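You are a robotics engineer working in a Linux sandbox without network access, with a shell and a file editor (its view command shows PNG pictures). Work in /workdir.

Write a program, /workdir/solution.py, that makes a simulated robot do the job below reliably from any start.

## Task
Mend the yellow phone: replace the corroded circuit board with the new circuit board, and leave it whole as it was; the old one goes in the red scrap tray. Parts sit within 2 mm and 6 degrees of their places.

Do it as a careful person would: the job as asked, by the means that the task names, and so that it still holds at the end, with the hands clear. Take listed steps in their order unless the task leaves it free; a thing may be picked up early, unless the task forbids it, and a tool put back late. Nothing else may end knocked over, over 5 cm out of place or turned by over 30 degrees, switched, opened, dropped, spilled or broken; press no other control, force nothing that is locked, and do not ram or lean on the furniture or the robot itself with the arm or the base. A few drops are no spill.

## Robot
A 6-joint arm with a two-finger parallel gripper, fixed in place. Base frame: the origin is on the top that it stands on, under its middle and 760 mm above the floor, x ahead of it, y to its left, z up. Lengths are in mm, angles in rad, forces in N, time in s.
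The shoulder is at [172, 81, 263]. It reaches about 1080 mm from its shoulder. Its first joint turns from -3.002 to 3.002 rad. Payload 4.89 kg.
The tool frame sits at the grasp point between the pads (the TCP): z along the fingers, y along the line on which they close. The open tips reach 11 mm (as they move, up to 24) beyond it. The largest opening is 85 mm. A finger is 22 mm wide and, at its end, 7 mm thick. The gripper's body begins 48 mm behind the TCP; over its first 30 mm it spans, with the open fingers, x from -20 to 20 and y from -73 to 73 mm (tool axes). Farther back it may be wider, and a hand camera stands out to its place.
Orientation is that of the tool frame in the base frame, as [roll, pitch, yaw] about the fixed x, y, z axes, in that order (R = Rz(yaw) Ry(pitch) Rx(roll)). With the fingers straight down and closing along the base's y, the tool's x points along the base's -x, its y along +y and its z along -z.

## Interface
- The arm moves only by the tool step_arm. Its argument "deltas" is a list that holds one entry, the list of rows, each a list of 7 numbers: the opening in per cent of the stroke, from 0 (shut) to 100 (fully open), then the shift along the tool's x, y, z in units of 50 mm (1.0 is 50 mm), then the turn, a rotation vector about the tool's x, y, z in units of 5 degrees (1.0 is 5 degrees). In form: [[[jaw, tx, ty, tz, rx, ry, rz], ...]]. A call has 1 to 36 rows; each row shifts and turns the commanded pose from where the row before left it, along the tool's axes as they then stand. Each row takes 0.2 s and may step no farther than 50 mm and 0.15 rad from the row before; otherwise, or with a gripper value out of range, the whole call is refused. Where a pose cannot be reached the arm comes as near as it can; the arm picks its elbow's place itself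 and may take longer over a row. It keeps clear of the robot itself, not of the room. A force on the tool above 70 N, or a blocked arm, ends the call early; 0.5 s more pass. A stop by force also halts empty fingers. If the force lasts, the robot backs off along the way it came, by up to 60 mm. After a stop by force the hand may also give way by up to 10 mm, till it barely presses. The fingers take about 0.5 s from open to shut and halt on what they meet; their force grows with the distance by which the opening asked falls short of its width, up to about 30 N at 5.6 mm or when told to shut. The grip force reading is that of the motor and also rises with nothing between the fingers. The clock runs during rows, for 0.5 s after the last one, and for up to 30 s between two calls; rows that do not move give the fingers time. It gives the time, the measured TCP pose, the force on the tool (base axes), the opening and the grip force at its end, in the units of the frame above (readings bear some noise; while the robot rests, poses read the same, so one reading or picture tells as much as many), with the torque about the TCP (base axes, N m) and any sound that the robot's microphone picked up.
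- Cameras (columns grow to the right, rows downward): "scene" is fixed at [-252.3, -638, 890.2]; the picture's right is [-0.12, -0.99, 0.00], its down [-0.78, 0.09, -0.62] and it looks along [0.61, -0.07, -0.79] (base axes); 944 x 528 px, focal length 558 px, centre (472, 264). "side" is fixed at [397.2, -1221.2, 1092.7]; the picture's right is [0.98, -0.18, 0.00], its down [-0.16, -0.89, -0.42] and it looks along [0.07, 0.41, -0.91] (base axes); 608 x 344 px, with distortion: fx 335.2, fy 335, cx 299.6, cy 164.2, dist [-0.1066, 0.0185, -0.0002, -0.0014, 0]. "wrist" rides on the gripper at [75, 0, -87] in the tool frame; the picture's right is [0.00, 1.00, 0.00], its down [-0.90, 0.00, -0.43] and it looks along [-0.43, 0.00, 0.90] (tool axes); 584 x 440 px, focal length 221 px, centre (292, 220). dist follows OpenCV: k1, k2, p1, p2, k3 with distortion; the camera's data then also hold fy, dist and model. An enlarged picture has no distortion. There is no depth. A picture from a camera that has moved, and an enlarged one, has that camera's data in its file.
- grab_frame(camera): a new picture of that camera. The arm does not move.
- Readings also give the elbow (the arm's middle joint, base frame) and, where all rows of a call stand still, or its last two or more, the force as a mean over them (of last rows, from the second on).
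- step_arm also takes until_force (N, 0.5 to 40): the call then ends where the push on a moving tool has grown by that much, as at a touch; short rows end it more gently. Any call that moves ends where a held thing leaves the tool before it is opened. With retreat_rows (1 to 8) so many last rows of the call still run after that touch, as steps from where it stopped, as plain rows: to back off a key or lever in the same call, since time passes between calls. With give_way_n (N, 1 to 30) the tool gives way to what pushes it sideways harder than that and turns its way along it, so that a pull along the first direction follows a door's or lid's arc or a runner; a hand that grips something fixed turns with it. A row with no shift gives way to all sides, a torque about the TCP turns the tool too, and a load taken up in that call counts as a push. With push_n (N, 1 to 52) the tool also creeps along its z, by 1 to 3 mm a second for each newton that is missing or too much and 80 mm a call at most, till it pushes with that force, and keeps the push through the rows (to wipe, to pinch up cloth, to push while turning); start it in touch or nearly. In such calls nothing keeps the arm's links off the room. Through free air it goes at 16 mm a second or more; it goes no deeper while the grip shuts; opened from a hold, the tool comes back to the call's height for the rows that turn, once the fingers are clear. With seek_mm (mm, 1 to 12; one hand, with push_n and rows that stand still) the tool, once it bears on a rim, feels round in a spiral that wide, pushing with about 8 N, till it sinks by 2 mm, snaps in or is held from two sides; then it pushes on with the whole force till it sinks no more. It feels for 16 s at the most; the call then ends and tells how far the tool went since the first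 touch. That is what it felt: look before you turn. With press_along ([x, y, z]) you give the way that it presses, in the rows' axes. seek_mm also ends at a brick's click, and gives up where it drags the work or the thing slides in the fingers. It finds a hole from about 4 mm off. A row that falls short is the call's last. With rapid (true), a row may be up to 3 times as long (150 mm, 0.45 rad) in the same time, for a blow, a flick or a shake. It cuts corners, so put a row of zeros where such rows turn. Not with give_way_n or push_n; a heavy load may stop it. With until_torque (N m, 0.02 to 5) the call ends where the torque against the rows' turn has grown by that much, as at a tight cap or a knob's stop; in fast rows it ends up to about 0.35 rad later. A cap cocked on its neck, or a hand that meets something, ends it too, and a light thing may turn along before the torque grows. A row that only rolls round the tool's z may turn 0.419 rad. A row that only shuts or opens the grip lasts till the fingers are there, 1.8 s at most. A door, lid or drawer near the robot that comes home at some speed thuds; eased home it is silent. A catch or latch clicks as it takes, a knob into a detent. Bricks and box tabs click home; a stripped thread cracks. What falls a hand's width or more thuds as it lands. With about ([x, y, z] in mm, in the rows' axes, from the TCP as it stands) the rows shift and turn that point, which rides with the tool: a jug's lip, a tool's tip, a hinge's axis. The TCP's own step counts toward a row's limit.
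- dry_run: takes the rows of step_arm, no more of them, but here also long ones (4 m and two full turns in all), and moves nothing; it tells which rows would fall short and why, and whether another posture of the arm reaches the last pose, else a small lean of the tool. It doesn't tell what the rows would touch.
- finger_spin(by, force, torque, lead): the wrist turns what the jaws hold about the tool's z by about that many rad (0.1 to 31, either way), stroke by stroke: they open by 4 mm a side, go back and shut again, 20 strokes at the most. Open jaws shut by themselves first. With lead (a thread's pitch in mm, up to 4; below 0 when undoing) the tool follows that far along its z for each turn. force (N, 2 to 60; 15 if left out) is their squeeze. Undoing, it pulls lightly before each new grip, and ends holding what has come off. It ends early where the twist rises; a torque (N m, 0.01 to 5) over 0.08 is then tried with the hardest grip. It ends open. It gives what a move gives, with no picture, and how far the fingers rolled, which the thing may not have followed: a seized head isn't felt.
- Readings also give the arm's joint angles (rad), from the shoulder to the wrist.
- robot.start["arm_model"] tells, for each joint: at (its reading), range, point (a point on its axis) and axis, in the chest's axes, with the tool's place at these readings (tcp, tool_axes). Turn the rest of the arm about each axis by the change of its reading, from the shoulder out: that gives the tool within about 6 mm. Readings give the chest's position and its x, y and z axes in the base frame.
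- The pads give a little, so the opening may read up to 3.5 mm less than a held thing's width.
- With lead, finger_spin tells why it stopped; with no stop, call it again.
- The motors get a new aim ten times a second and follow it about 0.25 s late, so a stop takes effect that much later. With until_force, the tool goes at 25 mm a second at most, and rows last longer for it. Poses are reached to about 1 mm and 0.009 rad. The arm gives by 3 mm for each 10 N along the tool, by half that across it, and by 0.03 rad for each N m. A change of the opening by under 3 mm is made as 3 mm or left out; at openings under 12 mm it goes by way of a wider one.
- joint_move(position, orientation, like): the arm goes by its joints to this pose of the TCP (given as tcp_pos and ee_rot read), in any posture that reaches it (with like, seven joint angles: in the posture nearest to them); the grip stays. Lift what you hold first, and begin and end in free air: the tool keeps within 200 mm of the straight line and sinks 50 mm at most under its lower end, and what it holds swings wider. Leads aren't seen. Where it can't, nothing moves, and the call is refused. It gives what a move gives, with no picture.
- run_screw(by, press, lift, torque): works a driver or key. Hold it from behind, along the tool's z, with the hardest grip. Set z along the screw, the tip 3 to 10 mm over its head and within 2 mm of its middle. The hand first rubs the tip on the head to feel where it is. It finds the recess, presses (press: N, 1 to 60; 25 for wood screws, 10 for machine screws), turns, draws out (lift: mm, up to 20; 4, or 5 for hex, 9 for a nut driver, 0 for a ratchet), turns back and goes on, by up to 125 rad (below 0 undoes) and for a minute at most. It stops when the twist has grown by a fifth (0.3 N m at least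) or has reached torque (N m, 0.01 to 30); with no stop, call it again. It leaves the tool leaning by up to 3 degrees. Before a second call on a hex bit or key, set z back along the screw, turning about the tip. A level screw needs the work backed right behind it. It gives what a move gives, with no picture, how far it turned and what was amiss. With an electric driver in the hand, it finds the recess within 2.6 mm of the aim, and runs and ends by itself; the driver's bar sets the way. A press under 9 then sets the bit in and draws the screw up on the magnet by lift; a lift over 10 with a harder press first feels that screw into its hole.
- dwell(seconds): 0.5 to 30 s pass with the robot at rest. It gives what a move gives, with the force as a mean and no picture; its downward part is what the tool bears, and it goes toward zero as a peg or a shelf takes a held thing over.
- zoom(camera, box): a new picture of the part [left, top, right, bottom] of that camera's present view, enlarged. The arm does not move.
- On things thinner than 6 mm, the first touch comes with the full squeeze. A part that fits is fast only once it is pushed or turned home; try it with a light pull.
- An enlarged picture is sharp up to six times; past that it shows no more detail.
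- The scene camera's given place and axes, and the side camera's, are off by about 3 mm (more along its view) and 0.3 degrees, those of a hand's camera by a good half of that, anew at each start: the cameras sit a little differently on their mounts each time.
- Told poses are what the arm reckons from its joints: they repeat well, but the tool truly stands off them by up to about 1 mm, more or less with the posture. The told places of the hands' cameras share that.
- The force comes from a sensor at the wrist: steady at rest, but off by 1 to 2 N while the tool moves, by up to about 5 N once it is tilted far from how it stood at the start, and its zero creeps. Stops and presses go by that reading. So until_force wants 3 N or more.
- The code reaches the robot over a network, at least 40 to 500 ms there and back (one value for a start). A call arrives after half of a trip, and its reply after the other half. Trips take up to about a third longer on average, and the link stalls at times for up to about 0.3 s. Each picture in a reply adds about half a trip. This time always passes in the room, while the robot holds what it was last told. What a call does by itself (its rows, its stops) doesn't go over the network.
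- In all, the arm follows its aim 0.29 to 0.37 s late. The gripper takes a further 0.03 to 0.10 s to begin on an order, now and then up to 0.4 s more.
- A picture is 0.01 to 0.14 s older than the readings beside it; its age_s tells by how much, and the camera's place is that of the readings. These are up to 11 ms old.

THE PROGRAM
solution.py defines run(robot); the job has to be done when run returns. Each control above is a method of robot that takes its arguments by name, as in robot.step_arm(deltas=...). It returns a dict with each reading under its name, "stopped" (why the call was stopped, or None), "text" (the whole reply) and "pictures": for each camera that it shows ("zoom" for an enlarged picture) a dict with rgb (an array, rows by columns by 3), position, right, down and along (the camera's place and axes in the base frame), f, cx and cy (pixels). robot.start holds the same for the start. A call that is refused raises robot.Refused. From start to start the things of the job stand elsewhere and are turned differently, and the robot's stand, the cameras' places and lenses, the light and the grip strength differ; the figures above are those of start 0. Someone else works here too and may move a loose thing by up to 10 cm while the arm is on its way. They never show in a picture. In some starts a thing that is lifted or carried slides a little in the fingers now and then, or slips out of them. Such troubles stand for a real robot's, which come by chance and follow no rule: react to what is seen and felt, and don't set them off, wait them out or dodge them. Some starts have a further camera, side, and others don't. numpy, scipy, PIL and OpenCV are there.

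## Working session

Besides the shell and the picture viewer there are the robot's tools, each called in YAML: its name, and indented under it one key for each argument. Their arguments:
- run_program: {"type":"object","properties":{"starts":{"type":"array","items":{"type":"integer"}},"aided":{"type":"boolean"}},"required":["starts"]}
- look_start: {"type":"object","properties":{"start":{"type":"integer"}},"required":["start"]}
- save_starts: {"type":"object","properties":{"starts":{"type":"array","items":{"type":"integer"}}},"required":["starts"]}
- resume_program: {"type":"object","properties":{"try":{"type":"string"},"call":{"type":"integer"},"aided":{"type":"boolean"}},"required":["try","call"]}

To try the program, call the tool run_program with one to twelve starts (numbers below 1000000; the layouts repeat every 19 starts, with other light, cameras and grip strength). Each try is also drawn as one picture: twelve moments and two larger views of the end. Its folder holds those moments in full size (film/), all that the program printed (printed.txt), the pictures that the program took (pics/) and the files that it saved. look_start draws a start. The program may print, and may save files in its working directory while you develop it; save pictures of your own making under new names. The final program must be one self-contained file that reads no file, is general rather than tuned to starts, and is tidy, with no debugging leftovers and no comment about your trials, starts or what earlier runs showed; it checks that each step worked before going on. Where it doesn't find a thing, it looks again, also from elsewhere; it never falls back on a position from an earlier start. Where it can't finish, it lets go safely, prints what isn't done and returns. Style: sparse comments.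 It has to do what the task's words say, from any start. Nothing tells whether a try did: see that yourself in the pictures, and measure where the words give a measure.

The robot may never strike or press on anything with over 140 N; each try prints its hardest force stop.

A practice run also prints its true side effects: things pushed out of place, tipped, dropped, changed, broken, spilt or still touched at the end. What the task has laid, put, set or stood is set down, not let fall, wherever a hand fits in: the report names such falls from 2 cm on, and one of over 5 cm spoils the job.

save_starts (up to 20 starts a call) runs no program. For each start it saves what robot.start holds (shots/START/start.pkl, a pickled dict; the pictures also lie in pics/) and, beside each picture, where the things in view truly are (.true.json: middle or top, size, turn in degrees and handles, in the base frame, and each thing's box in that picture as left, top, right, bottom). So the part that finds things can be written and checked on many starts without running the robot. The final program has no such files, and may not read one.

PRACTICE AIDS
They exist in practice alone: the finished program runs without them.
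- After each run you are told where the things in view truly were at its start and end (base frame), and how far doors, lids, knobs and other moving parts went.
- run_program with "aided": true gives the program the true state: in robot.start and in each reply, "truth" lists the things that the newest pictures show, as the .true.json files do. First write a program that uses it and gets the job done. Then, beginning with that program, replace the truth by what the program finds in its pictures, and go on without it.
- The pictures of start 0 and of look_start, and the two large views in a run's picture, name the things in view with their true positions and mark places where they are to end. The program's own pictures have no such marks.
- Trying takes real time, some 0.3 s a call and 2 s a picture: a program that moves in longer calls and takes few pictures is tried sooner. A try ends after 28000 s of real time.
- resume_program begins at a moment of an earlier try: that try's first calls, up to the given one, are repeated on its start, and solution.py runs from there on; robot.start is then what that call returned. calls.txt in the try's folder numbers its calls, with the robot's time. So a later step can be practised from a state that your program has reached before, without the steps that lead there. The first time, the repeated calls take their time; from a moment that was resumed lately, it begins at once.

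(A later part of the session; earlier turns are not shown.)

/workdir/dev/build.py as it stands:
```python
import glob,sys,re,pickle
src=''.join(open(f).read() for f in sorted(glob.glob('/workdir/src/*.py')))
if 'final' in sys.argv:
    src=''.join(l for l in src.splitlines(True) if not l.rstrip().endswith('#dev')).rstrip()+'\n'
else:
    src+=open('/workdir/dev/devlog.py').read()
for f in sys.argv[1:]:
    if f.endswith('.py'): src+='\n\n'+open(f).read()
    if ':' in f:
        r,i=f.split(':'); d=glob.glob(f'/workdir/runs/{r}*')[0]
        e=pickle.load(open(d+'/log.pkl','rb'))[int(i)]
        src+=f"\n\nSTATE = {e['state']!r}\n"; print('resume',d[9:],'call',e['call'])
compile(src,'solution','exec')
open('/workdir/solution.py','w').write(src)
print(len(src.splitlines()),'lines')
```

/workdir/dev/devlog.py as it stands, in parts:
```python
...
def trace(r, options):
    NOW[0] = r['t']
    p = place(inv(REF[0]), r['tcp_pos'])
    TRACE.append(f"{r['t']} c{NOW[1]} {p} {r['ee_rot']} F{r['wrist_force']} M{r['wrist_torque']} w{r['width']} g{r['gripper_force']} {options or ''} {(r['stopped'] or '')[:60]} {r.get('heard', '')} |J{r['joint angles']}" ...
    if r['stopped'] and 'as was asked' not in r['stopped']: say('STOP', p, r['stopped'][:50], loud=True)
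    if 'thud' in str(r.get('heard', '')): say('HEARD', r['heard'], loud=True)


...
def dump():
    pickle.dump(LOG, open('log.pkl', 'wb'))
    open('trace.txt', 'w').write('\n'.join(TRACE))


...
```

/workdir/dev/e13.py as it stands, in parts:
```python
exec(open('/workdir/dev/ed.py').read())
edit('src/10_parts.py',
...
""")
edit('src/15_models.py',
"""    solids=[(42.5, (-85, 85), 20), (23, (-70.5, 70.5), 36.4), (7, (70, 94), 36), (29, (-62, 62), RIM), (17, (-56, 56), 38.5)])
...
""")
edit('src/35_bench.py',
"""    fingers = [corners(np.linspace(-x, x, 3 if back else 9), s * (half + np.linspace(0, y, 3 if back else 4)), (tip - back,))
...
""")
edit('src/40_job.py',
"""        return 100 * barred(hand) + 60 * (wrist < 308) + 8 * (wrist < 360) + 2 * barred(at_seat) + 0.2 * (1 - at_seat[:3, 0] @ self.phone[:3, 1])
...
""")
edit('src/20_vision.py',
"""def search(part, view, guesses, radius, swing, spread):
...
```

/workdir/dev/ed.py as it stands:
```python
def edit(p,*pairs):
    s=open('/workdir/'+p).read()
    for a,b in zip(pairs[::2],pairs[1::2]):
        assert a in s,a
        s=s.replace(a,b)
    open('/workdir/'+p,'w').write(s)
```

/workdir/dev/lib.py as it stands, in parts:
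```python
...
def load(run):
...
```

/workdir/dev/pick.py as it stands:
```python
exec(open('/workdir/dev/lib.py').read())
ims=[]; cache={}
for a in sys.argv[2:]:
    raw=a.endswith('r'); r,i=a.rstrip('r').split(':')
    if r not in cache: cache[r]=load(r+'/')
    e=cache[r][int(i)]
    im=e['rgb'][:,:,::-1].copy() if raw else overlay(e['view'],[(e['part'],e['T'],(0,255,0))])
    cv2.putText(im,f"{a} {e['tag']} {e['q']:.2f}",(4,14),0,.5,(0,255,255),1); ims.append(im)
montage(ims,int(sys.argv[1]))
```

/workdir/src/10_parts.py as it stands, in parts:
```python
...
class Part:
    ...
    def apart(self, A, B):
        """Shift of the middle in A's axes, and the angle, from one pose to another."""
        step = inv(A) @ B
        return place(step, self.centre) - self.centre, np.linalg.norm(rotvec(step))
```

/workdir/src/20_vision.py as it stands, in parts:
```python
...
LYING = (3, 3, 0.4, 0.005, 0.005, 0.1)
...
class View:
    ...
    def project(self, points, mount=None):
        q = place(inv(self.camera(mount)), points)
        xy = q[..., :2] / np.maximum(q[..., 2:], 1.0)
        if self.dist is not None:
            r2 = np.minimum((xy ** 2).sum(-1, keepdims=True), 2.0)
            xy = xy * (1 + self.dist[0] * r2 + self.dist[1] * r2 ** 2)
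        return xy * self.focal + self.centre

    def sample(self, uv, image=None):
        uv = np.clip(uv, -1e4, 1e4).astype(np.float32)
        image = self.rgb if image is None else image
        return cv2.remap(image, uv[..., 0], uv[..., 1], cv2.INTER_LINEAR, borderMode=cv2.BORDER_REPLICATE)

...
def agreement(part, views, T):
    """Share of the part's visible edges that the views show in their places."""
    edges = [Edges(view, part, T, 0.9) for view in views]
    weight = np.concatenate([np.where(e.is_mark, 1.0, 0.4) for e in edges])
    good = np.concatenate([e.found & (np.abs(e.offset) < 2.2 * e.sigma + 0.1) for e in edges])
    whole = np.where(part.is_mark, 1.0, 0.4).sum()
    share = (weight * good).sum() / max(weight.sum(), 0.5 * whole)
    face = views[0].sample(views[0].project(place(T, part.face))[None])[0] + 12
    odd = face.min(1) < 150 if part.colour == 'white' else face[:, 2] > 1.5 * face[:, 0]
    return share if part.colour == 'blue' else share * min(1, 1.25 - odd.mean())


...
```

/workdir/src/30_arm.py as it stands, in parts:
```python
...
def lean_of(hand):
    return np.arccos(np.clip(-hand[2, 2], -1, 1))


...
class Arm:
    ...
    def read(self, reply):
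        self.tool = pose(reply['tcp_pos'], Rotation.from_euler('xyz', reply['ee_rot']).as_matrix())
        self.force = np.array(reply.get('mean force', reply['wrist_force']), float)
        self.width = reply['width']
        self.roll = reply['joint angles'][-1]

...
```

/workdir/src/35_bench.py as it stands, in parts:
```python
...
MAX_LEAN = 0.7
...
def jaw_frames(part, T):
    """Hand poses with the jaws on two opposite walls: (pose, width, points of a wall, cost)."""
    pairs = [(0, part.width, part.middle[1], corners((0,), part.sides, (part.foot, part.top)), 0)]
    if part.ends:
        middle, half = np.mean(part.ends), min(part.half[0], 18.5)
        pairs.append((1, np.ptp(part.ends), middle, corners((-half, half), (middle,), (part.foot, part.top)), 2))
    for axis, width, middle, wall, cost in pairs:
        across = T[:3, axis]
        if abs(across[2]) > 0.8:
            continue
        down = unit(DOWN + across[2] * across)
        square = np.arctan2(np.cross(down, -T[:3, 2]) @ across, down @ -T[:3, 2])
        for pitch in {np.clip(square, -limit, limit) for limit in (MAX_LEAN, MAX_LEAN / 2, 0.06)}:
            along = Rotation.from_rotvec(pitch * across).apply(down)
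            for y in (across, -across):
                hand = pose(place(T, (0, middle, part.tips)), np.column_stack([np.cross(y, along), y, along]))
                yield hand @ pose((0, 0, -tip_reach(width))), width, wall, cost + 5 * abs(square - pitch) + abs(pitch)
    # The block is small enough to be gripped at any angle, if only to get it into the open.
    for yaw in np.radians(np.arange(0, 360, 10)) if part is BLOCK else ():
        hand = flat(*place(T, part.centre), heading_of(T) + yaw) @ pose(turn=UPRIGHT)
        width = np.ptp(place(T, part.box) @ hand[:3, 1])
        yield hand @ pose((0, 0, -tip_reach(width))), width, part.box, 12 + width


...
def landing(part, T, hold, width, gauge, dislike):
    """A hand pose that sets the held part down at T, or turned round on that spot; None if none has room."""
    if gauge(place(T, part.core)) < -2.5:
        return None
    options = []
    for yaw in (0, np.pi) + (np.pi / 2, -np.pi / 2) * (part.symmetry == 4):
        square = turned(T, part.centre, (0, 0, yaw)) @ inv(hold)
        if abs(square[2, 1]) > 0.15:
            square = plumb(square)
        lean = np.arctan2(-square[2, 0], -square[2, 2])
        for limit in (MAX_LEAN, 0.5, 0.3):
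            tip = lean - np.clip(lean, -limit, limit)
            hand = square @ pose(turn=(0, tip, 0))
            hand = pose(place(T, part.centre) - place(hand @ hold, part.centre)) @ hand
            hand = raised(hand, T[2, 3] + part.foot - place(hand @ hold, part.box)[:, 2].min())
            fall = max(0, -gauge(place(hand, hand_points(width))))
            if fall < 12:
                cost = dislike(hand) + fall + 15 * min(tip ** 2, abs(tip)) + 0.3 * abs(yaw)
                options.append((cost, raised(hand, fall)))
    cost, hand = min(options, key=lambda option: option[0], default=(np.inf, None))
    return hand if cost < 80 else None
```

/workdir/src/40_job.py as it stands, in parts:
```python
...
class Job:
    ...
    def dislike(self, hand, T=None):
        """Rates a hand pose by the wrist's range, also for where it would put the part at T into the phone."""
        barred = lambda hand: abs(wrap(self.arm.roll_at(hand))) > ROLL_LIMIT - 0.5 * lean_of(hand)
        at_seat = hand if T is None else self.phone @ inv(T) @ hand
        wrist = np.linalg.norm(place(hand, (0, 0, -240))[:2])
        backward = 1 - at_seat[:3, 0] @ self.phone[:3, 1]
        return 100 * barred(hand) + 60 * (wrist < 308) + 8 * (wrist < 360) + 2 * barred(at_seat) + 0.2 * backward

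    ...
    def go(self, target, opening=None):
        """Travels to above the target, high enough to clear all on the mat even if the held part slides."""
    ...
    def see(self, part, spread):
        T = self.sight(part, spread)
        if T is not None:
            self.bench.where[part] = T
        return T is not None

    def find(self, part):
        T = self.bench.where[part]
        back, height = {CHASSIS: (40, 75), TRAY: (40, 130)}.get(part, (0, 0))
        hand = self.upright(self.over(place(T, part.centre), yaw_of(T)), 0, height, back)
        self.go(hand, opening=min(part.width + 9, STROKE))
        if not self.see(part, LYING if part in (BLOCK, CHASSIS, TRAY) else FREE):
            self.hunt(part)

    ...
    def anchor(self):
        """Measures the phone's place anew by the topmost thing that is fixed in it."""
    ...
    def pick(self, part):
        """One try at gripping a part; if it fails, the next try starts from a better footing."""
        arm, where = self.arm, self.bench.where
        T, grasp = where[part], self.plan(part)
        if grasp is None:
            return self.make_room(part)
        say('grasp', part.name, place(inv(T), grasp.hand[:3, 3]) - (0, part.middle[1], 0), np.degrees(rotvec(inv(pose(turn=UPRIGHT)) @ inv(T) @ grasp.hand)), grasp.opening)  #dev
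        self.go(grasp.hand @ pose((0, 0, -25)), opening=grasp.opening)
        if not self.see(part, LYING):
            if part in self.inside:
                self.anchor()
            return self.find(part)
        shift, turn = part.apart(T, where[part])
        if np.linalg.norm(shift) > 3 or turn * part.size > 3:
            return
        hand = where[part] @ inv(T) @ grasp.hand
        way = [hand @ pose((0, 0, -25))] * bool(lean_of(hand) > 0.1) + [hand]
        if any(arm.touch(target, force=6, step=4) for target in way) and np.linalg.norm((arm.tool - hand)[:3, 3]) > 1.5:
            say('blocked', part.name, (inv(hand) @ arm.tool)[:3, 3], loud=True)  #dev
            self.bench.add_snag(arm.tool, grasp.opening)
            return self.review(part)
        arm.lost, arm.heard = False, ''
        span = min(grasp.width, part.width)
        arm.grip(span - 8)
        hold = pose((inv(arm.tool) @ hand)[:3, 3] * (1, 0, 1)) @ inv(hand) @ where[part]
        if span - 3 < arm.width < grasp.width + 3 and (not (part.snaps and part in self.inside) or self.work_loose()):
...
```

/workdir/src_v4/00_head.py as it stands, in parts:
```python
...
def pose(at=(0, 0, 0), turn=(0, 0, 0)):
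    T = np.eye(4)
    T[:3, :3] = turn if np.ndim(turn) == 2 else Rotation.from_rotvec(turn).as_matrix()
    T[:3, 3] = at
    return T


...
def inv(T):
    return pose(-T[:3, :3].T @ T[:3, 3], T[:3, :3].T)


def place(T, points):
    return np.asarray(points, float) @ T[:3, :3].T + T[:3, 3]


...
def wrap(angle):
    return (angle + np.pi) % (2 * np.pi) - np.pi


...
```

View /tmp/m.png

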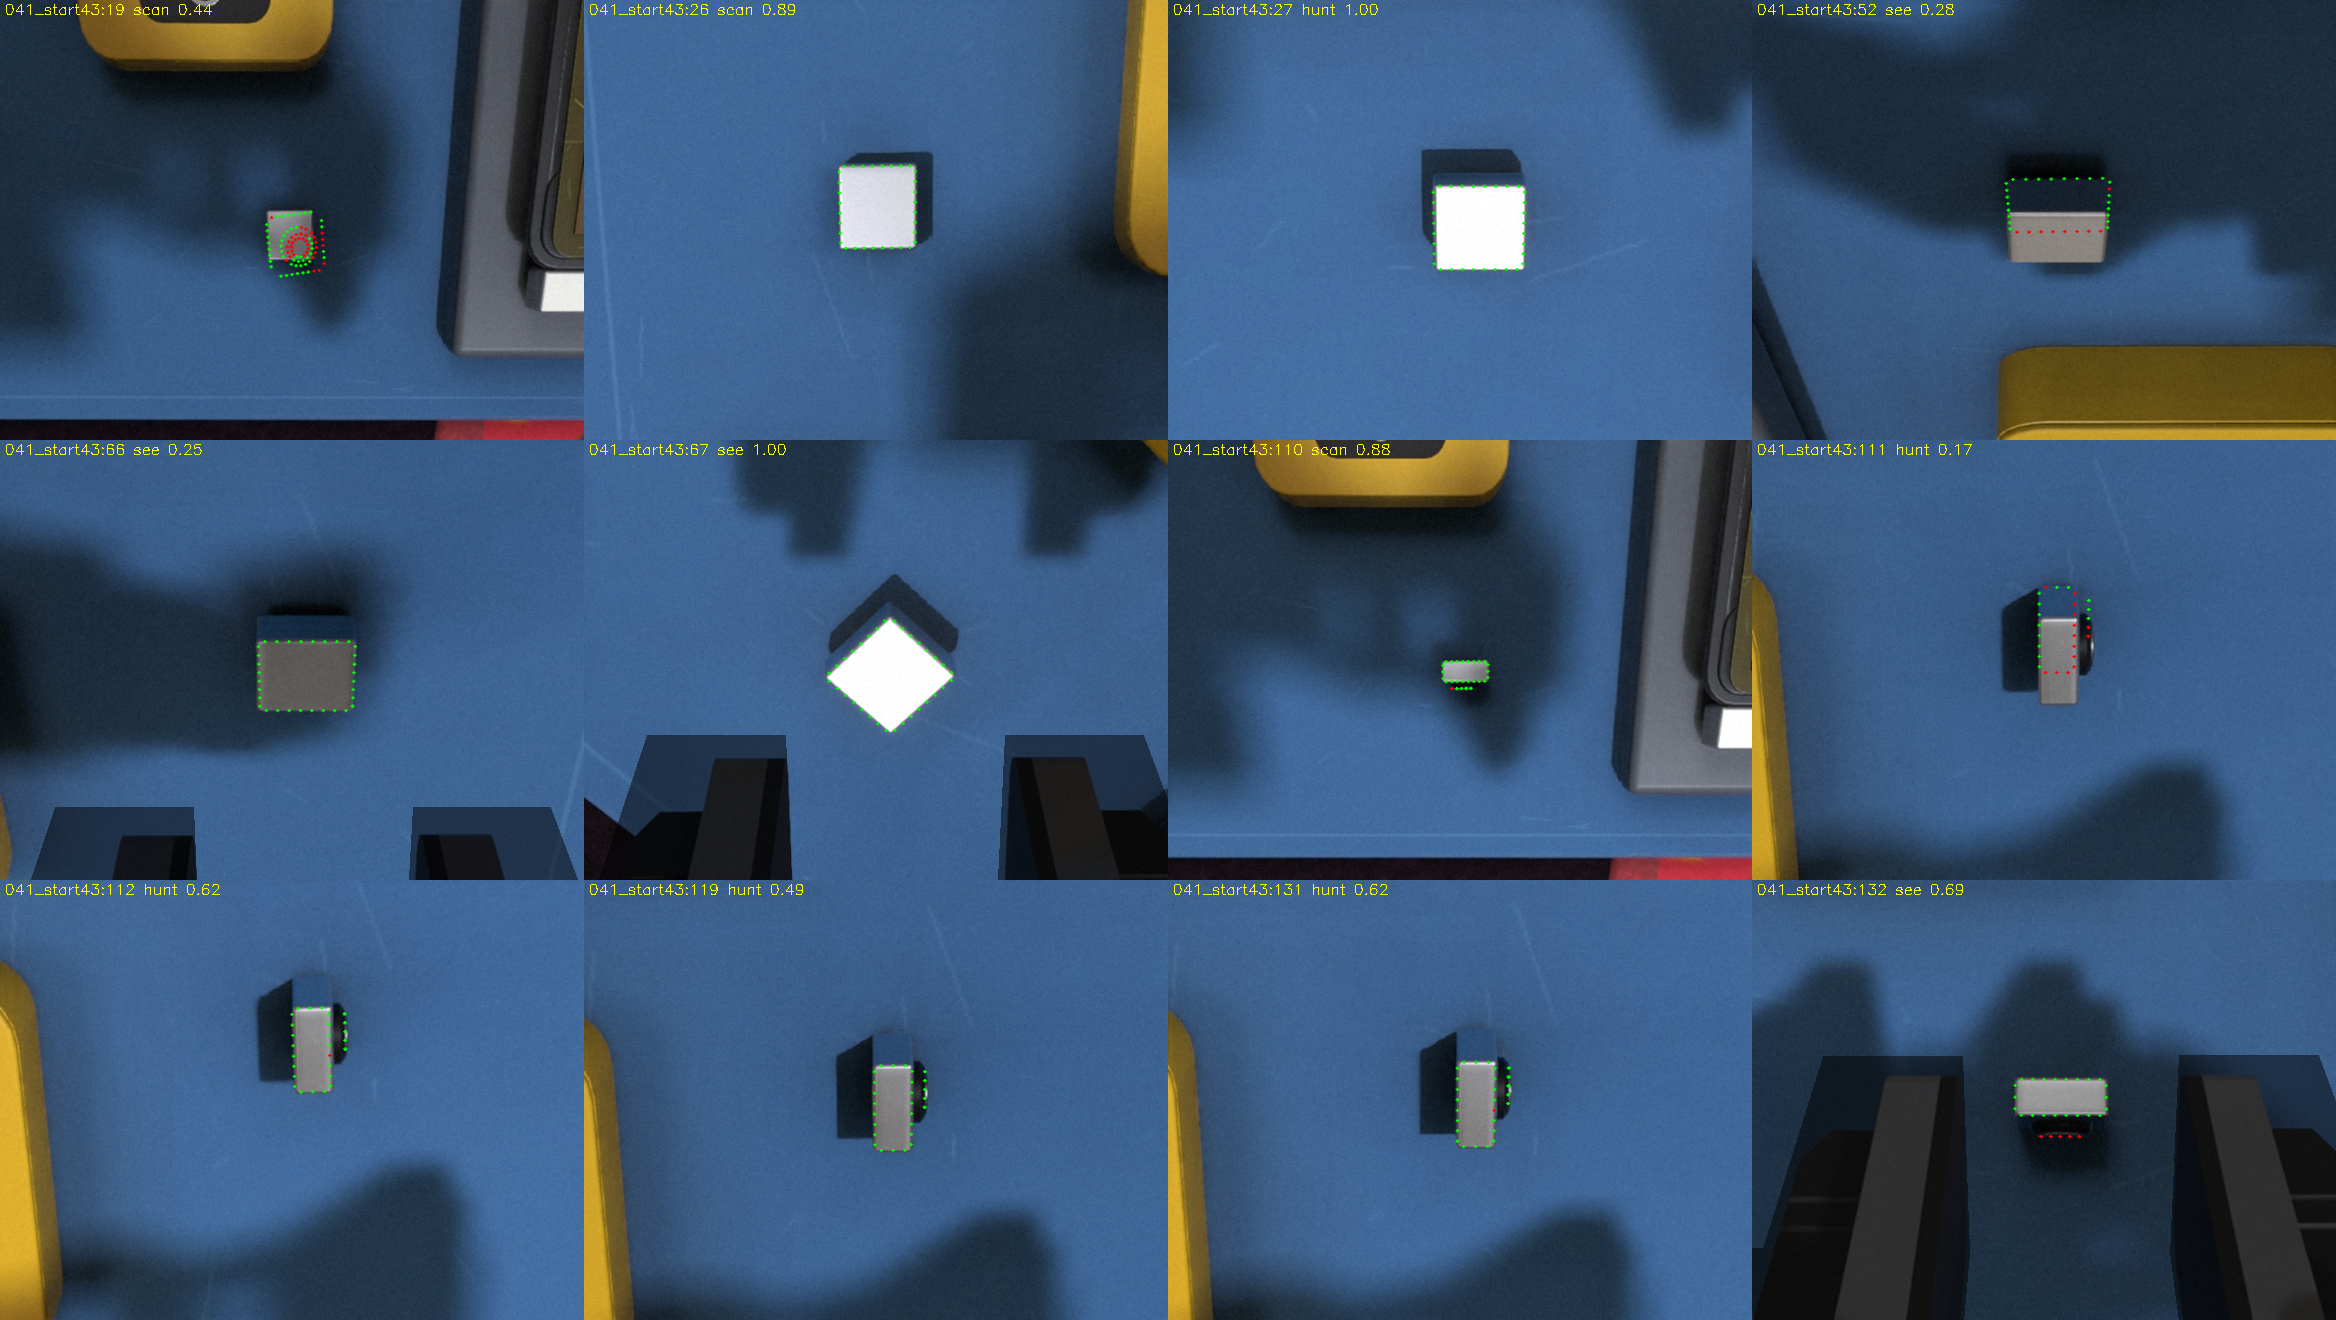

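```bash
cd /workdir; cat > dev/t_white.py <<'EOF'
exec(open('/workdir/dev/lib.py').read())
import os
rows=[]
for d in sorted(glob.glob('/workdir/runs/0[2-4]*')):
    if not os.path.exists(d+'/trace.txt') or 'block on its' not in open(d+'/trace.txt').read(): continue
    try: L=load(os.path.basename(d)+'/')
    except Exception as ex: print(d,ex); continue
    for i,e in enumerate(L):
        p=e['part']
        if p is None or p.colour!='white' or e['T'] is None: continue
        v=e['view']; T=e['T']
        p.colour='blue'; share=agreement(p,[v],T); p.colour='white'
        if share<0.7: continue
        face=v.sample(v.project(place(T,p.face))[None])[0]
        ring=v.sample(v.project(place(T,p.points+1.5*p.normals))[None])[0]
        pos=place(inv(e['phone'])@T,p.middle)
        rows.append((os.path.basename(d),i,e['tag'],p.name[9:],share,np.median(face,0),np.median(ring,0),pos))
print(len(rows))
pickle.dump(rows,open('/tmp/white.pkl','wb'))
for r in rows:
    if r[5].min()<150: print(r[0],r[1],r[2],r[3],f'{r[4]:.2f}',r[5].astype(int),r[6].astype(int),r[7].round().astype(int))
EOF
python dev/t_white.py
```

```text
224
030_start11 34 scan its side 1.00 [133 133 142] [54 19 18] [   2 -115   17]
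030_start11 41 scan its side 1.00 [139 140 149] [59 20 20] [   2 -114   18]
030_start11 74 hunt its lens 0.75 [127 128 133] [47 50 60] [ 18 -66  37]
030_start11 88 scan its side 0.88 [182 177 147] [161 158 144] [ 11 -35  19]
030_start12 38 scan its lens 1.00 [140 148 156] [30 51 77] [-60 -68  16]
030_start12 49 see its lens 1.00 [125 133 143] [30 47 66] [-60 -69  15]
030_start12 52 see its lens 1.00 [129 138 148] [30 49 70] [-60 -69  15]
030_start12 55 see its lens 1.00 [133 142 153] [33 51 72] [-60 -69  15]
030_start12 61 see its lens 1.00 [115 123 133] [26 43 62] [-61 -69  15]
031_start13 87 hunt its lens 1.00 [152 144 148] [42 56 75] [-51 -48  14]
031_start5 57 scan its side 0.88 [157 147 146] [29 40 54] [-56 -26  22]
031_start5 84 hunt its lens 0.84 [247 228 129] [62 57 48] [  0 -49  36]
031_start5 90 hunt its side 0.84 [171 158 146] [79 74 71] [-24 -50  39]
031_start5 91 hunt its side 0.78 [172 160 146] [82 76 74] [-24 -41  40]
031_start5 92 hunt its side 0.91 [120 108  84] [80 77 69] [-24 -41  39]
031_start5 119 hunt its lens 0.91 [252 218 119] [60 57 55] [  0 -51  35]
031_start5 120 hunt its side 0.72 [144 134 117] [77 73 67] [-24 -47  53]
032_start1 36 scan its side 1.00 [164 149 146] [27 38 50] [-96 -32  19]
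032_start1 62 see its lens 1.00 [139 124 120] [ 55  76 107] [-99 -32  15]
032_start1 64 see its lens 1.00 [146 131 125] [ 57  80 113] [-100  -32   15]
032_start1 66 see its lens 1.00 [155 139 135] [ 63  87 122] [-100  -32   15]
032_start5 49 see its lens 1.00 [110 104 104] [31 45 60] [-54 -50  15]
032_start5 53 see its lens 0.97 [142 138 139] [30 42 56] [-53 -50  15]
032_start5 55 scan its lens 1.00 [152 144 143] [36 54 71] [-85 -61  27]
032_start5 62 see its lens 0.94 [162 150 142] [44 64 89] [-85 -61  15]
032_start5 65 hunt its side 0.94 [141 130 126] [ 53  80 115] [-84 -54  21]
032_start5 66 hunt its side 1.00 [146 136 132] [ 55  83 120] [-84 -54  21]
032_start5 68 scan its side 0.94 [156 149 148] [31 47 63] [-84 -54  19]
032_start5 69 hunt its side 1.00 [144 135 130] [ 55  83 121] [-84 -54  21]
032_start5 70 hunt its side 0.91 [157 147 143] [ 65  98 135] [-84 -54  22]
041_start43 46 scan its side 0.78 [133 132 137] [27 42 59] [-85 -57  16]
041_start43 52 see its lens 0.72 [23 34 47] [25 38 52] [-85 -67  15]
041_start43 54 see its lens 1.00 [149 143 137] [32 51 70] [-85 -60  15]
041_start43 56 scan its lens 1.00 [126 126 130] [28 42 57] [-86 -60  16]
041_start43 66 see its lens 1.00 [92 90 86] [28 46 66] [-86 -60  15]
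041_start43 68 see its lens 0.94 [98 95 91] [31 48 69] [-86 -60  15]
041_start43 70 see its lens 0.91 [87 84 81] [26 43 61] [-86 -60  15]
041_start43 72 see its lens 0.88 [93 90 86] [29 45 66] [-86 -60  15]
041_start43 74 see its lens 0.88 [92 89 85] [29 46 64] [-86 -60  15]
041_start43 76 see its lens 1.00 [86 83 80] [26 42 61] [-86 -60  15]
041_start43 78 see its lens 0.91 [101  97  93] [31 50 72] [-87 -60  15]
041_start43 80 see its lens 0.88 [95 91 88] [30 47 68] [-86 -60  15]
041_start43 84 scan its lens 0.97 [138 138 141] [26 41 55] [-86 -49  26]
041_start43 96 scan its lens 0.94 [130 128 131] [31 48 65] [-85 -60  27]
041_start43 112 hunt its side 0.97 [136 134 137] [ 55  87 128] [-86 -54  19]
041_start43 115 scan its side 1.00 [122 122 126] [22 34 48] [-86 -54  18]
041_start43 116 hunt its side 1.00 [138 136 137] [ 52  84 124] [-86 -54  19]
041_start43 119 hunt its side 1.00 [130 128 129] [ 51  82 121] [-86 -54  20]
041_start43 126 scan its side 1.00 [144 145 150] [22 35 48] [-86 -54  20]
041_start43 131 hunt its side 0.97 [137 135 137] [ 51  84 124] [-86 -54  19]
```

```bash
cd /workdir; cat > dev/e14.py <<'EOF'
exec(open('/workdir/dev/ed.py').read())
edit('src/15_models.py', "colour='white'", "colour='grey'")
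edit('src/20_vision.py',
"""    odd = face.min(1) < 150 if part.colour == 'white' else face[:, 2] > 1.5 * face[:, 0]
    return share if part.colour == 'blue' else share * min(1, 1.25 - odd.mean())
""",
"""    if part.colour == 'grey':
        odd = (face.min(1) < 85) | (face.max(1) > 1.3 * face.min(1))
    else:
        odd = (face[:, 2] > 1.5 * face[:, 0]) & (part.colour != 'blue')
    return share * min(1, 1.25 - odd.mean())
""")
edit('src/35_bench.py',
"""        for pitch in {np.clip(square, -limit, limit) for limit in (MAX_LEAN, MAX_LEAN / 2, 0.06)}:
""",
"""        pitches = {np.clip(square, -limit, limit) for limit in (MAX_LEAN, MAX_LEAN / 2, 0.06)}
        for pitch in pitches if abs(square) < 2.6 else (-MAX_LEAN, MAX_LEAN):
            askew = 5 * abs(wrap(square - pitch)) + abs(pitch)
""",
"width, wall, cost + 5 * abs(square - pitch) + abs(pitch)", "width, wall, cost + askew",
"""                cost = dislike(hand) + fall + 15 * min(tip ** 2, abs(tip)) + 0.3 * abs(yaw)
""",
"""                topples = abs(tip) > 1.85
                cost = dislike(hand) + fall + 15 * min(tip ** 2, abs(tip)) + 20 * topples + 0.3 * abs(yaw)
""")
edit('src/40_job.py',
"""        self.go(grasp.hand @ pose((0, 0, -25)), opening=grasp.opening)
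        if not self.see(part, LYING):
            if part in self.inside:
                self.anchor()
            return self.find(part)
        shift, turn = part.apart(T, where[part])
        if np.linalg.norm(shift) > 3 or turn * part.size > 3:
            return
        hand = where[part] @ inv(T) @ grasp.hand
        way = [hand @ pose((0, 0, -25))] * bool(lean_of(hand) > 0.1) + [hand]
""",
"""        ready = grasp.hand @ pose((0, 0, -25))
        self.go(ready, opening=grasp.opening)
        seen = self.see(part, LYING)
        if not seen:
            if part in self.inside:
                self.anchor()
            self.find(part)
        shift, turn = part.apart(T, where[part])
        if np.linalg.norm(shift) > 3 or turn * part.size > 3:
            return
        if not seen:
            self.go(ready, opening=grasp.opening)
        hand = where[part] @ inv(T) @ grasp.hand
        way = [hand @ pose((0, 0, -25))] * bool(lean_of(hand) > 0.1) + [hand]
""")
EOF
python dev/e14.py; cat dev/x3.py; cat dev/x2.py | head -50
```

```text
def drop_test(job, part, k):
    def put(part):
        seat = raised(job.phone @ inv(job.hold), 25)
        if k % 2:
            job.go(seat)
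        else:
            job.arm.lift(55)
        DROPS.clear(); DROPS.update({'p': 1.0, 'seed': 6})
        job.go(raised(job.bench.free_spot(part, []) @ inv(job.hold), 57) if k % 2 else seat)
        job.park(part)
    t = NOW[0]
    while not job.transfer(part, put): pass
    DROPS.clear()
    job.put_aside(part)
    print('== OK', k, round(NOW[0] - t))


def run(robot):
    job = Job(robot)
    try:
        job.find_phone(); job.survey()
        for part in (SHELL, BATTERY, SPEAKER, COVER, BLOCK): job.put_aside(part)
        for k in range(6):
            drop_test(job, BLOCK, k)
    except Trouble as t:
        print('Stopped', t); note('end', job.arm.look(), None, None, 0)
    finally:
        dump()
PH=np.array([[0.9999970642978435, 0.0024230963031886205, 0.0, 629.4391699929186], [-0.0024230963031886205, 0.9999970642978435, -0.0, -19.928419385491736], [-0.0, 0.0, 1.0, -0.6257616472077103], [0.0, 0.0, 0.0, 1.0]]); MT=np.array([0.2254549385591993, 1.065482921034894, 1.06897524418504, 0.0004202912760050973, 0.001835488151587033, 0.0014748141637221624])

def run(robot):
    robot.start['pictures'] = robot.grab_frame(camera='wrist')['pictures']
    job = Job(robot); arm = job.arm; arm.mount[:] = MT; arm.opening = 43; set_ref(PH)
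    job.bench = Bench(PH, job.inside)
    def peek(tag):
        view = arm.look(OLD_BOARD.around(PH, 6), [COVER.around(raised(PH, arm.tool[2, 3] - PH[2, 3] - 62.7), 1)])
        T, q = search(OLD_BOARD, view, [PH, raised(PH, 5)], 10, 0.1, FREE)
        note(tag, view, OLD_BOARD, T, q, arm.force, loud=True)
    try:
        peek('pulled')
        arm.lift(2); peek('5mm')
        for k in range(5):
            arm.hold(5); peek('wait')
        arm.lift(6, step=1.5); peek('11mm')
        for k in range(3):
            arm.hold(5); peek('wait')
    finally:
        dump()
```

```bash
cd /workdir; python dev/build.py dev/x3.py
```

```text
1758 lines
```

run_program:
  starts: [43,37,40,46]

```text
start 43: the program ran to its end; ended at 387 s after 265 calls; force stops 0; side effects: none; picture: runs/042_start43/film.png
truly, at the start (base frame, mm): new circuit board middle [357.0, -385.0, 17.0], turned 135.0 degrees; phone shell middle [502.0, -530.0, 43.0], turned 135.0 degrees; red scrap tray top [643.0, -672.0, 12.0], turned 135.0 degrees; phone holder middle [502.0, -530.0, 26.0], turned 135.0 degrees; blue repair mat middle [509.0, -523.0, 8.0], turned 135.0 degrees; screw dish middle [184.0, -417.0, 7.0], turned 135.0 degrees; scrap tray middle [643.0, -672.0, 19.0], turned 135.0 degrees
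truly, at the end (base frame, mm): new circuit board middle [357.0, -385.0, 17.0], turned 135.0 degrees; camera block middle [404.0, -510.0, 11.0], turned 135.0 degrees; battery pack middle [579.0, -593.0, 11.0], turned 135.0 degrees; camera cover middle [521.0, -650.0, 12.0], turned 135.0 degrees; loudspeaker middle [630.0, -540.0, 12.0], turned 135.0 degrees; phone shell middle [441.0, -393.0, 15.0], turned 140.0 degrees; corroded circuit board middle [502.0, -530.0, 40.0], turned 135.0 degrees; red scrap tray top [643.0, -672.0, 12.0], turned 135.0 degrees; phone holder middle [502.0, -530.0, 26.0], turned 135.0 degrees; blue repair mat middle [509.0, -523.0, 8.0], turned 135.0 degrees; screw dish middle [184.0, -417.0, 7.0], turned 135.0 degrees; scrap tray middle [643.0, -672.0, 19.0], turned 135.0 degrees; wallet flap middle [217.0, -767.0, 13.0], turned to 0.0 degrees (shut 178.0, open 0.0); star bit middle [329.0, -850.0, 16.0], turned 132.0 degrees; bit wallet middle [285.0, -844.0, 18.0], turned 132.0 degrees; opening strip middle [452.0, -918.0, 12.0], turned 140.0 degrees
truly, parts that move: wallet flap turns from 178 (shut) to 0 (open) degrees: 0 at the start, 0 to 0 on the way, 0 at the end; tweezer leg turns from 0 (shut) to 3 (open) degrees: -0 at the start, -0 to -0 on the way, -0 at the end; temperature dial turns from 0 (shut) to 120 (open) degrees: 0 at the start, 0 to 0 on the way, 0 at the end
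130 INJECT camera block 79/86
132 SLIP camera block
137 FOUND camera block [-20. -49.  47.] [1. 3. 1.]
== OK 0 35
168 INJECT camera block 74/85
169 SLIP camera block
175 FOUND camera block [-75. -54.  13.] [ 2.  1. -2.]
184 FOUND shell [-140.   54.   23.] [0. 1. 5.]
== OK 1 28
194 INJECT camera block 26/75
196 SLIP camera block
201 FOUND camera block [-50. -52.  14.] [ 1. -1. -1.]
== OK 2 42
237 INJECT camera block 32/85
239 SLIP camera block
244 FOUND block on its side [-49. -53.  21.] [ 2. -0. 15.]
274 FOUND block on its side [-86. -55.  21.] [ 2. -0.  0.]
== OK 3 76
312 INJECT camera block 31/88
313 SLIP camera block
319 FOUND camera block [-52. -51.  14.] [ 1.  3. -3.]
== OK 4 42
355 INJECT camera block 4/85
356 SLIP camera block
361 FOUND camera block [ -2. -47.  47.] [ 2. 12.  0.]
== OK 5 43

start 37: the program ran to its end; ended at 295 s after 197 calls; force stops 0; side effects: none; picture: runs/042_start37/film.png
truly, at the start (base frame, mm): new circuit board middle [425.0, -20.0, 17.0], turned 180.0 degrees; phone shell middle [630.0, -20.0, 43.0], turned 180.0 degrees; red scrap tray top [830.0, -20.0, 12.0], turned 180.0 degrees; phone holder middle [630.0, -20.0, 26.0], turned 180.0 degrees; blue repair mat middle [630.0, -10.0, 8.0], turned 180.0 degrees; scrap tray middle [830.0, -20.0, 19.0], turned 180.0 degrees
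truly, at the end (base frame, mm): new circuit board middle [425.0, -20.0, 17.0], turned 180.0 degrees; camera block middle [599.0, -70.0, 25.0], turned 2.0 degrees; battery pack middle [730.0, -11.0, 11.0], turned 179.0 degrees; camera cover middle [729.0, -92.0, 12.0], turned -180.0 degrees; loudspeaker middle [730.0, 62.0, 12.0], turned 180.0 degrees; phone shell middle [525.0, 25.0, 15.0], turned -180.0 degrees; corroded circuit board middle [630.0, -20.0, 40.0], turned 180.0 degrees; red scrap tray top [830.0, -20.0, 12.0], turned -180.0 degrees; phone holder middle [630.0, -20.0, 26.0], turned -180.0 degrees; blue repair mat middle [630.0, -10.0, 8.0], turned 180.0 degrees; scrap tray middle [830.0, -20.0, 19.0], turned -180.0 degrees; screw dish middle [325.0, -165.0, 7.0], turned 180.0 degrees; wallet flap middle [595.0, -389.0, 13.0], turned to 0.0 degrees (shut 178.0, open 0.0); bit wallet middle [698.0, -395.0, 18.0], turned 177.0 degrees; opening strip middle [869.0, -329.0, 12.0], turned -175.0 degrees; tweezer leg middle [918.0, -339.0, 16.0], turned to -0.0 degrees (shut 0.0, open 3.0)
truly, parts that move: wallet flap turns from 178 (shut) to 0 (open) degrees: 0 at the start, 0 to 0 on the way, 0 at the end; tweezer leg turns from 0 (shut) to 3 (open) degrees: -0 at the start, -0 to -0 on the way, -0 at the end; temperature dial turns from 0 (shut) to 120 (open) degrees: 0 at the start, 0 to 0 on the way, 0 at the end
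148 INJECT camera block 40/85
150 SLIP camera block
155 FOUND camera block [-51. -51.  13.] [1. 4. 0.]
== OK 0 46
195 INJECT camera block 41/85
197 SLIP camera block
Stopped the camera block was not found

start 40: the program ran to its end; ended at 389 s after 247 calls; force stops 0; side effects: none; picture: runs/042_start40/film.png
truly, at the start (base frame, mm): new circuit board middle [357.0, -385.0, 17.0], turned 135.0 degrees; phone shell middle [502.0, -530.0, 43.0], turned 135.0 degrees; red scrap tray top [643.0, -672.0, 12.0], turned 135.0 degrees; warming plate middle [-28.0, -509.0, 35.0], turned 137.0 degrees; temperature dial middle [42.0, -414.0, 30.0], turned to 0.0 degrees (shut 0.0, open 120.0); warming plate switch middle [9.0, -394.0, 31.0], turned to -12.0 degrees (shut -12.0, open 12.0); screw dish middle [184.0, -417.0, 7.0], turned 135.0 degrees; wallet flap middle [217.0, -767.0, 13.0], turned to 0.0 degrees (shut 178.0, open 0.0); battery clip middle [-116.0, -339.0, 53.0], turned to -0.0 degrees (shut 0.0, open 100.0); battery charger middle [-92.0, -318.0, 27.0], turned 132.0 degrees; cross bit middle [251.0, -825.0, 16.0], turned 132.0 degrees; flat bit middle [256.0, -830.0, 16.0], turned 132.0 degrees; charger switch middle [-57.0, -246.0, 23.0], turned to -12.0 degrees (shut -12.0, open 12.0)
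truly, at the end (base frame, mm): new circuit board middle [357.0, -385.0, 17.0], turned 135.0 degrees; camera block middle [417.0, -519.0, 11.0], turned 135.0 degrees; battery pack middle [580.0, -594.0, 11.0], turned 135.0 degrees; camera cover middle [523.0, -652.0, 12.0], turned 135.0 degrees; loudspeaker middle [632.0, -543.0, 12.0], turned 135.0 degrees; phone shell middle [460.0, -425.0, 15.0], turned 135.0 degrees; corroded circuit board middle [502.0, -530.0, 40.0], turned 136.0 degrees; red scrap tray top [643.0, -672.0, 12.0], turned 135.0 degrees; phone holder middle [502.0, -530.0, 26.0], turned 135.0 degrees; blue repair mat middle [509.0, -523.0, 8.0], turned 135.0 degrees; star bit middle [280.0, -792.0, 16.0], turned 132.0 degrees; screw dish middle [184.0, -417.0, 7.0], turned 135.0 degrees; cross bit middle [284.0, -799.0, 16.0], turned 132.0 degrees; wallet flap middle [217.0, -767.0, 13.0], turned to 0.0 degrees (shut 178.0, open 0.0); flat bit middle [290.0, -804.0, 16.0], turned 132.0 degrees; star bit middle [296.0, -809.0, 16.0], turned 132.0 degrees
truly, parts that move: temperature dial turns from 0 (shut) to 120 (open) degrees: 0 at the start, 0 to 0 on the way, 0 at the end; warming plate switch turns from -12 (shut) to 12 (open) degrees: -12 at the start, -12 to -12 on the way, -12 at the end; wallet flap turns from 178 (shut) to 0 (open) degrees: 0 at the start, 0 to 0 on the way, 0 at the end; battery clip turns from 0 (shut) to 100 (open) degrees: -0 at the start, -0 to -0 on the way, -0 at the end; charger switch turns from -12 (shut) to 12 (open) degrees: -12 at the start, -12 to -12 on the way, -12 at the end; tweezer leg turns from 0 (shut) to 3 (open) degrees: -0 at the start, -0 to -0 on the way, -0 at the end
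142 INJECT camera block 37/84
143 SLIP camera block
149 FOUND camera block [-52. -52.  14.] [ 1. -2.  1.]
== OK 0 45
188 INJECT camera block 63/85
190 SLIP camera block
196 FOUND camera block [-67. -53.  14.] [ 1. -3. -0.]
== OK 1 22
209 INJECT camera block 48/67
211 SLIP camera block
228 FOUND camera block [-64. -48.  14.] [ 0.  1. 23.]
== OK 2 58
268 INJECT camera block 32/85
270 SLIP camera block
276 FOUND camera block [-57. -50.  13.] [ 2. -1. -2.]
== OK 3 46
313 INJECT camera block 64/86
315 SLIP camera block
336 FOUND block on its side [-61. -49.  20.] [1. 1. 5.]
== OK 4 64
378 INJECT camera block 71/85
380 SLIP camera block
386 FOUND camera block [-68. -53.  14.] [1. 0. 0.]
== OK 5 22

start 46: the program ran to its end; ended at 456 s after 302 calls; force stops 0; side effects: none; picture: runs/042_start46/film.png
truly, at the start (base frame, mm): new circuit board middle [425.0, -20.0, 17.0], turned 180.0 degrees; phone shell middle [630.0, -20.0, 43.0], turned 180.0 degrees; red scrap tray top [830.0, -20.0, 12.0], turned 180.0 degrees; phone holder middle [630.0, -20.0, 26.0], turned 180.0 degrees; blue repair mat middle [630.0, -10.0, 8.0], turned 180.0 degrees
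truly, at the end (base frame, mm): new circuit board middle [425.0, -20.0, 17.0], turned -180.0 degrees; camera block middle [551.0, -41.0, 14.0], turned 15.0 degrees; battery pack middle [729.0, -9.0, 11.0], turned 180.0 degrees; camera cover middle [729.0, -92.0, 12.0], turned 180.0 degrees; loudspeaker middle [729.0, 63.0, 12.0], turned 180.0 degrees; phone shell middle [525.0, 26.0, 15.0], turned -180.0 degrees; corroded circuit board middle [629.0, -20.0, 40.0], turned 180.0 degrees; red scrap tray top [830.0, -20.0, 12.0], turned -180.0 degrees; phone holder middle [630.0, -20.0, 26.0], turned 180.0 degrees; blue repair mat middle [630.0, -10.0, 8.0], turned -180.0 degrees; scrap tray middle [830.0, -20.0, 19.0], turned -180.0 degrees; screw dish middle [325.0, -165.0, 7.0], turned 180.0 degrees; wallet flap middle [595.0, -389.0, 13.0], turned to 0.0 degrees (shut 178.0, open 0.0); bit wallet middle [698.0, -395.0, 18.0], turned 177.0 degrees; opening strip middle [869.0, -329.0, 12.0], turned -175.0 degrees; tweezer leg middle [918.0, -339.0, 16.0], turned to -0.0 degrees (shut 0.0, open 3.0)
truly, parts that move: wallet flap turns from 178 (shut) to 0 (open) degrees: 0 at the start, 0 to 0 on the way, 0 at the end; tweezer leg turns from 0 (shut) to 3 (open) degrees: -0 at the start, -0 to -0 on the way, -0 at the end; temperature dial turns from 0 (shut) to 120 (open) degrees: 0 at the start, 0 to 0 on the way, 0 at the end
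141 INJECT camera block 35/86
142 SLIP camera block
148 FOUND camera block [-56. -51.  13.] [ 1. -0.  0.]
== OK 0 45
187 INJECT camera block 12/85
188 SLIP camera block
194 FOUND camera block [-14. -47.  47.] [ 1. -6.  0.]
== OK 1 41
226 INJECT camera block 40/86
228 SLIP camera block
233 FOUND camera block [-54. -52.  13.] [1. 0. 0.]
== OK 2 43
271 INJECT camera block 38/85
273 SLIP camera block
279 FOUND camera block [-99. -67.  15.] [1. 5. 1.]
289 STOP [-96.92 -67.67  38.76] stopped in row 3: the held thing left the tool; th
289 missed camera block 0.00
296 FOUND camera block [-100.  -67.   13.] [ 1. -1.  1.]
298 push camera block [-87. -86.  30.] [-3.  3.  0.]
318 FOUND camera block [-104.  -63.   14.] [ 1. -1.  1.]
== OK 3 85
355 INJECT camera block 46/87
357 SLIP camera block
Stopped the camera block was not found
```

```bash
cd /workdir; for s in 37 46; do grep '^##' runs/042_start$s/trace.txt | tac | awk '{print} /SLIP/{exit}' | tac | cut -c4-130 | head -32; echo; done
```

```text
197 c122 SLIP camera block
200 c125 [27] scan block on its side [-29.4 -49.8  24.6] r[-1.2 -0.1 -0. ] 0.85 
202 c127 [28] hunt block on its side [-26.2 -49.7  24.5] r[   4.9    1.2 -179.4] 0.26 0.18 gap -27.3
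204 c129 [29] hunt block on its lens [-31.4 -49.7  31.9] r[ -1.5 -34.    1.6] 0.54 0.69 gap -10.2
206 c131 [30] hunt block on its lens [-30.3 -49.8  28.2] r[1.5 2.2 1.1] 0.54 0.84 gap -17.2
209 c133 [31] strays None  0.00 []
213 c135 [32] strays None  0.00 [array([-21., 111.])]
215 c137 [33] scan camera block [ -8.2 110.7  12.9] r[ -0.7   5.3 -28.5] 0.36 
219 c139 [34] scan camera block [-128.3 -121.    41.2] r[  5.4  -2.4 -35.2] 0.54 
219 c140 [35] scan camera block [-174.8  -51.9   44.5] r[ 2.1 -1.2  0.3] 0.57 
219 c141 [36] scan block on its side [-179.   -14.4   22.4] r[  -6.1   -8.2 -177. ] 0.57 
219 c142 [37] scan camera block [ -35.4 -117.9   44.5] r[ -6.9   3.3 -11.9] 0.55 
219 c143 [38] scan block on its lens [-29.6 -49.8  22.9] r[2.1 3.4 1.6] 0.74 
219 c144 [39] scan camera block [-101.9   -8.2   42.8] r[8.  5.7 0.3] 0.42 
219 c145 [40] scan camera block [ -30.7 -129.4   13.8] r[ -4.2   7.4 -40.9] 0.53 
219 c146 [41] scan block on its side [-33.7 -49.6  47.2] r[-22.1   0.5  -3.9] 0.85 
219 c147 [42] scan block on its side [24.7 12.7 49.7] r[-11.1   0.1 179.5] 0.56 
231 c149 [43] hunt block on its side [-26.5 -51.6   8.8] r[   5.9  -62.3 -166.3] 0.27 0.28 gap -43.8
233 c151 [44] hunt block on its lens [-31.4 -49.7  30.2] r[ -2.5 -29.6   2.9] 0.42 0.53 gap -11.8
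234 c153 [45] hunt block on its lens [-33.2 -49.8  28.3] r[ 0.7 14.8  0.3] 0.53 0.66 gap -14.0
238 c155 [46] scan camera block [ -89.2 -120.3   43.3] r[ 7.1 11.  -7.1] 0.57 
238 c156 [47] scan camera block [-117.1   -1.1    8.9] r[-23.8  -9.5   3.5] 0.49 
238 c157 [48] scan block on its lens [-31.7 -49.8  35. ] r[9.5 2.9 2.8] 0.74 
238 c158 [49] scan block on its lens [-31.7 -49.8  34.3] r[7.7 1.  2.4] 0.74 
246 c160 [50] hunt block on its lens [-31.2 -49.7  30.6] r[ -5.  -33.4   2.7] 0.62 0.68 gap -11.9
248 c162 [51] hunt block on its lens [-31.5 -49.8  31.3] r[ -0.5 -33.8   1.9] 0.61 0.65 gap -10.8
250 c164 [52] hunt block on its lens [-32.7 -49.8  28.3] r[ -3.3 -50.4   1.7] 0.59 0.81 gap -11.2
257 c166 [53] scan None  0.00 
257 c167 [54] scan camera block [-208.1 -131.4   14.8] r[ -6.3 -14.8  -1.2] 0.57 
257 c168 [55] scan block on its lens [-221.8  -48.2   16.8] r[  0.4 -11.   -0.2] 0.64 
257 c169 [56] scan block on its side [-198.5   20.5   50.2] r[ 0.2 -0.1 90. ] 0.60 
257 c170 [57] scan block on its lens [-227.7  113.6   45.2] r[3.7 4.6 1.3] 0.60 

357 c229 SLIP camera block
360 c232 [52] scan block on its side [-18.7 -70.9  23.5] r[ 12.5  12.6 -89.2] 0.85 
364 c234 [53] hunt block on its side [-17.8 -69.4  36.6] r[ 20.9  16.8 -88. ] 0.59 0.69 gap -11.6
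366 c236 [54] hunt block on its side [-18.  -69.5  35.5] r[ 16.   19.5 -89.6] 0.66 0.62 gap -12.7
371 c238 [55] hunt camera block [-21.5 -27.2  38.7] r[-2.2 23.  -0.7] 0.41 0.40 gap -12.2
373 c240 [56] strays None  0.00 []
377 c242 [57] strays None  0.00 []
380 c244 [58] scan camera block [-108.4 -141.2   13.2] r[ -1.2 -19.   14.1] 0.54 
380 c245 [59] scan camera block [-80.7 -21.2  12.8] r[-5.9  1.8 16.6] 0.35 
380 c246 [60] scan camera block [-97.2  -6.5  42.4] r[3.6 2.1 1.1] 0.43 
380 c247 [61] scan camera block [ -30.4 -116.3   45.2] r[ 5.9  5.3 27.5] 0.52 
380 c248 [62] scan block on its side [-18.7 -70.5  24.4] r[ 13.4  12.3 -89.1] 0.78 
380 c249 [63] scan camera block [12.1 17.7 42.8] r[-0.1  1.6 15. ] 0.66 
380 c250 [64] scan camera block [ 67.5 -84.4  44.5] r[ -3.  -12.7 -11.9] 0.40 
380 c251 [65] scan block on its side [ 81.5 -59.1  55.1] r[ -6.5  -4.2 -89.9] 0.85 
380 c252 [66] scan camera block [106.3   1.2  11.2] r[ -1.4  13.2 -20.6] 0.58 
393 c254 [67] hunt block on its side [103.6 -61.4  19.9] r[-17.9 -10.5 -88.7] 0.30 0.41 gap -7.6
395 c256 [68] hunt block on its side [ 87.  -56.7  31.5] r[-23.9 -22.1 -89.6] 0.01 0.18 gap 4.8
397 c258 [69] hunt block on its side [-18.2 -69.6  34. ] r[ 12.9  24.4 -90.1] 0.62 0.53 gap -14.6
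403 c260 [70] scan camera block [ -3.3 -45.4  51.3] r[ 3.1 -5.6 -0.5] 0.43 
403 c261 [71] scan block on its lens [-77.6 -22.3  20. ] r[ 8.3 -2.  15.1] 0.64 
403 c262 [72] scan block on its lens [-18.6 -68.   14.7] r[ 6.7 -0.7 -0.5] 0.64 
403 c263 [73] scan camera block [12.1 17.3 43.6] r[-1.   1.3 16.6] 0.60 
410 c265 [74] hunt block on its lens [-79.2 -21.9  16.3] r[21.5 10.2 17.1] 0.23 0.59 gap -9.2
412 c267 [75] hunt block on its lens [-17.8 -66.1  37.8] r[21.8  1.1 -0.7] 0.75 0.72 gap -5.3
415 c269 [76] hunt camera block [ 5.4 17.9 46.2] r[-18.5   1.   30.8] 0.45 0.32 gap -0.9
421 c271 [77] scan None  0.00 
421 c272 [78] scan camera block [-155.9 -121.1   43.3] r[-13.6   1.2 -17.9] 0.71 
421 c273 [79] scan block on its lens [-196.2  -48.1   44.2] r[ 0.7 -0.1 -0.8] 0.64 
421 c274 [80] scan block on its side [-191.1   21.7   50.1] r[ 1.6  2.8 91.1] 0.60 
421 c275 [81] scan camera block [-201.7  122.8   42.2] r[  7.1   1.8 -28.9] 0.27 
421 c276 [82] scan None  0.00 
```

```bash
cd /workdir; python dev/pick.py 3 042_start37:27r 042_start37:28r 042_start37:50r 042_start46:52r 042_start46:71r 042_start46:74r; python - <<'EOF'
import cv2
im=cv2.imread('/tmp/m.png'); print(im.shape)
EOF
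```

```text
(880, 1752, 3)
```

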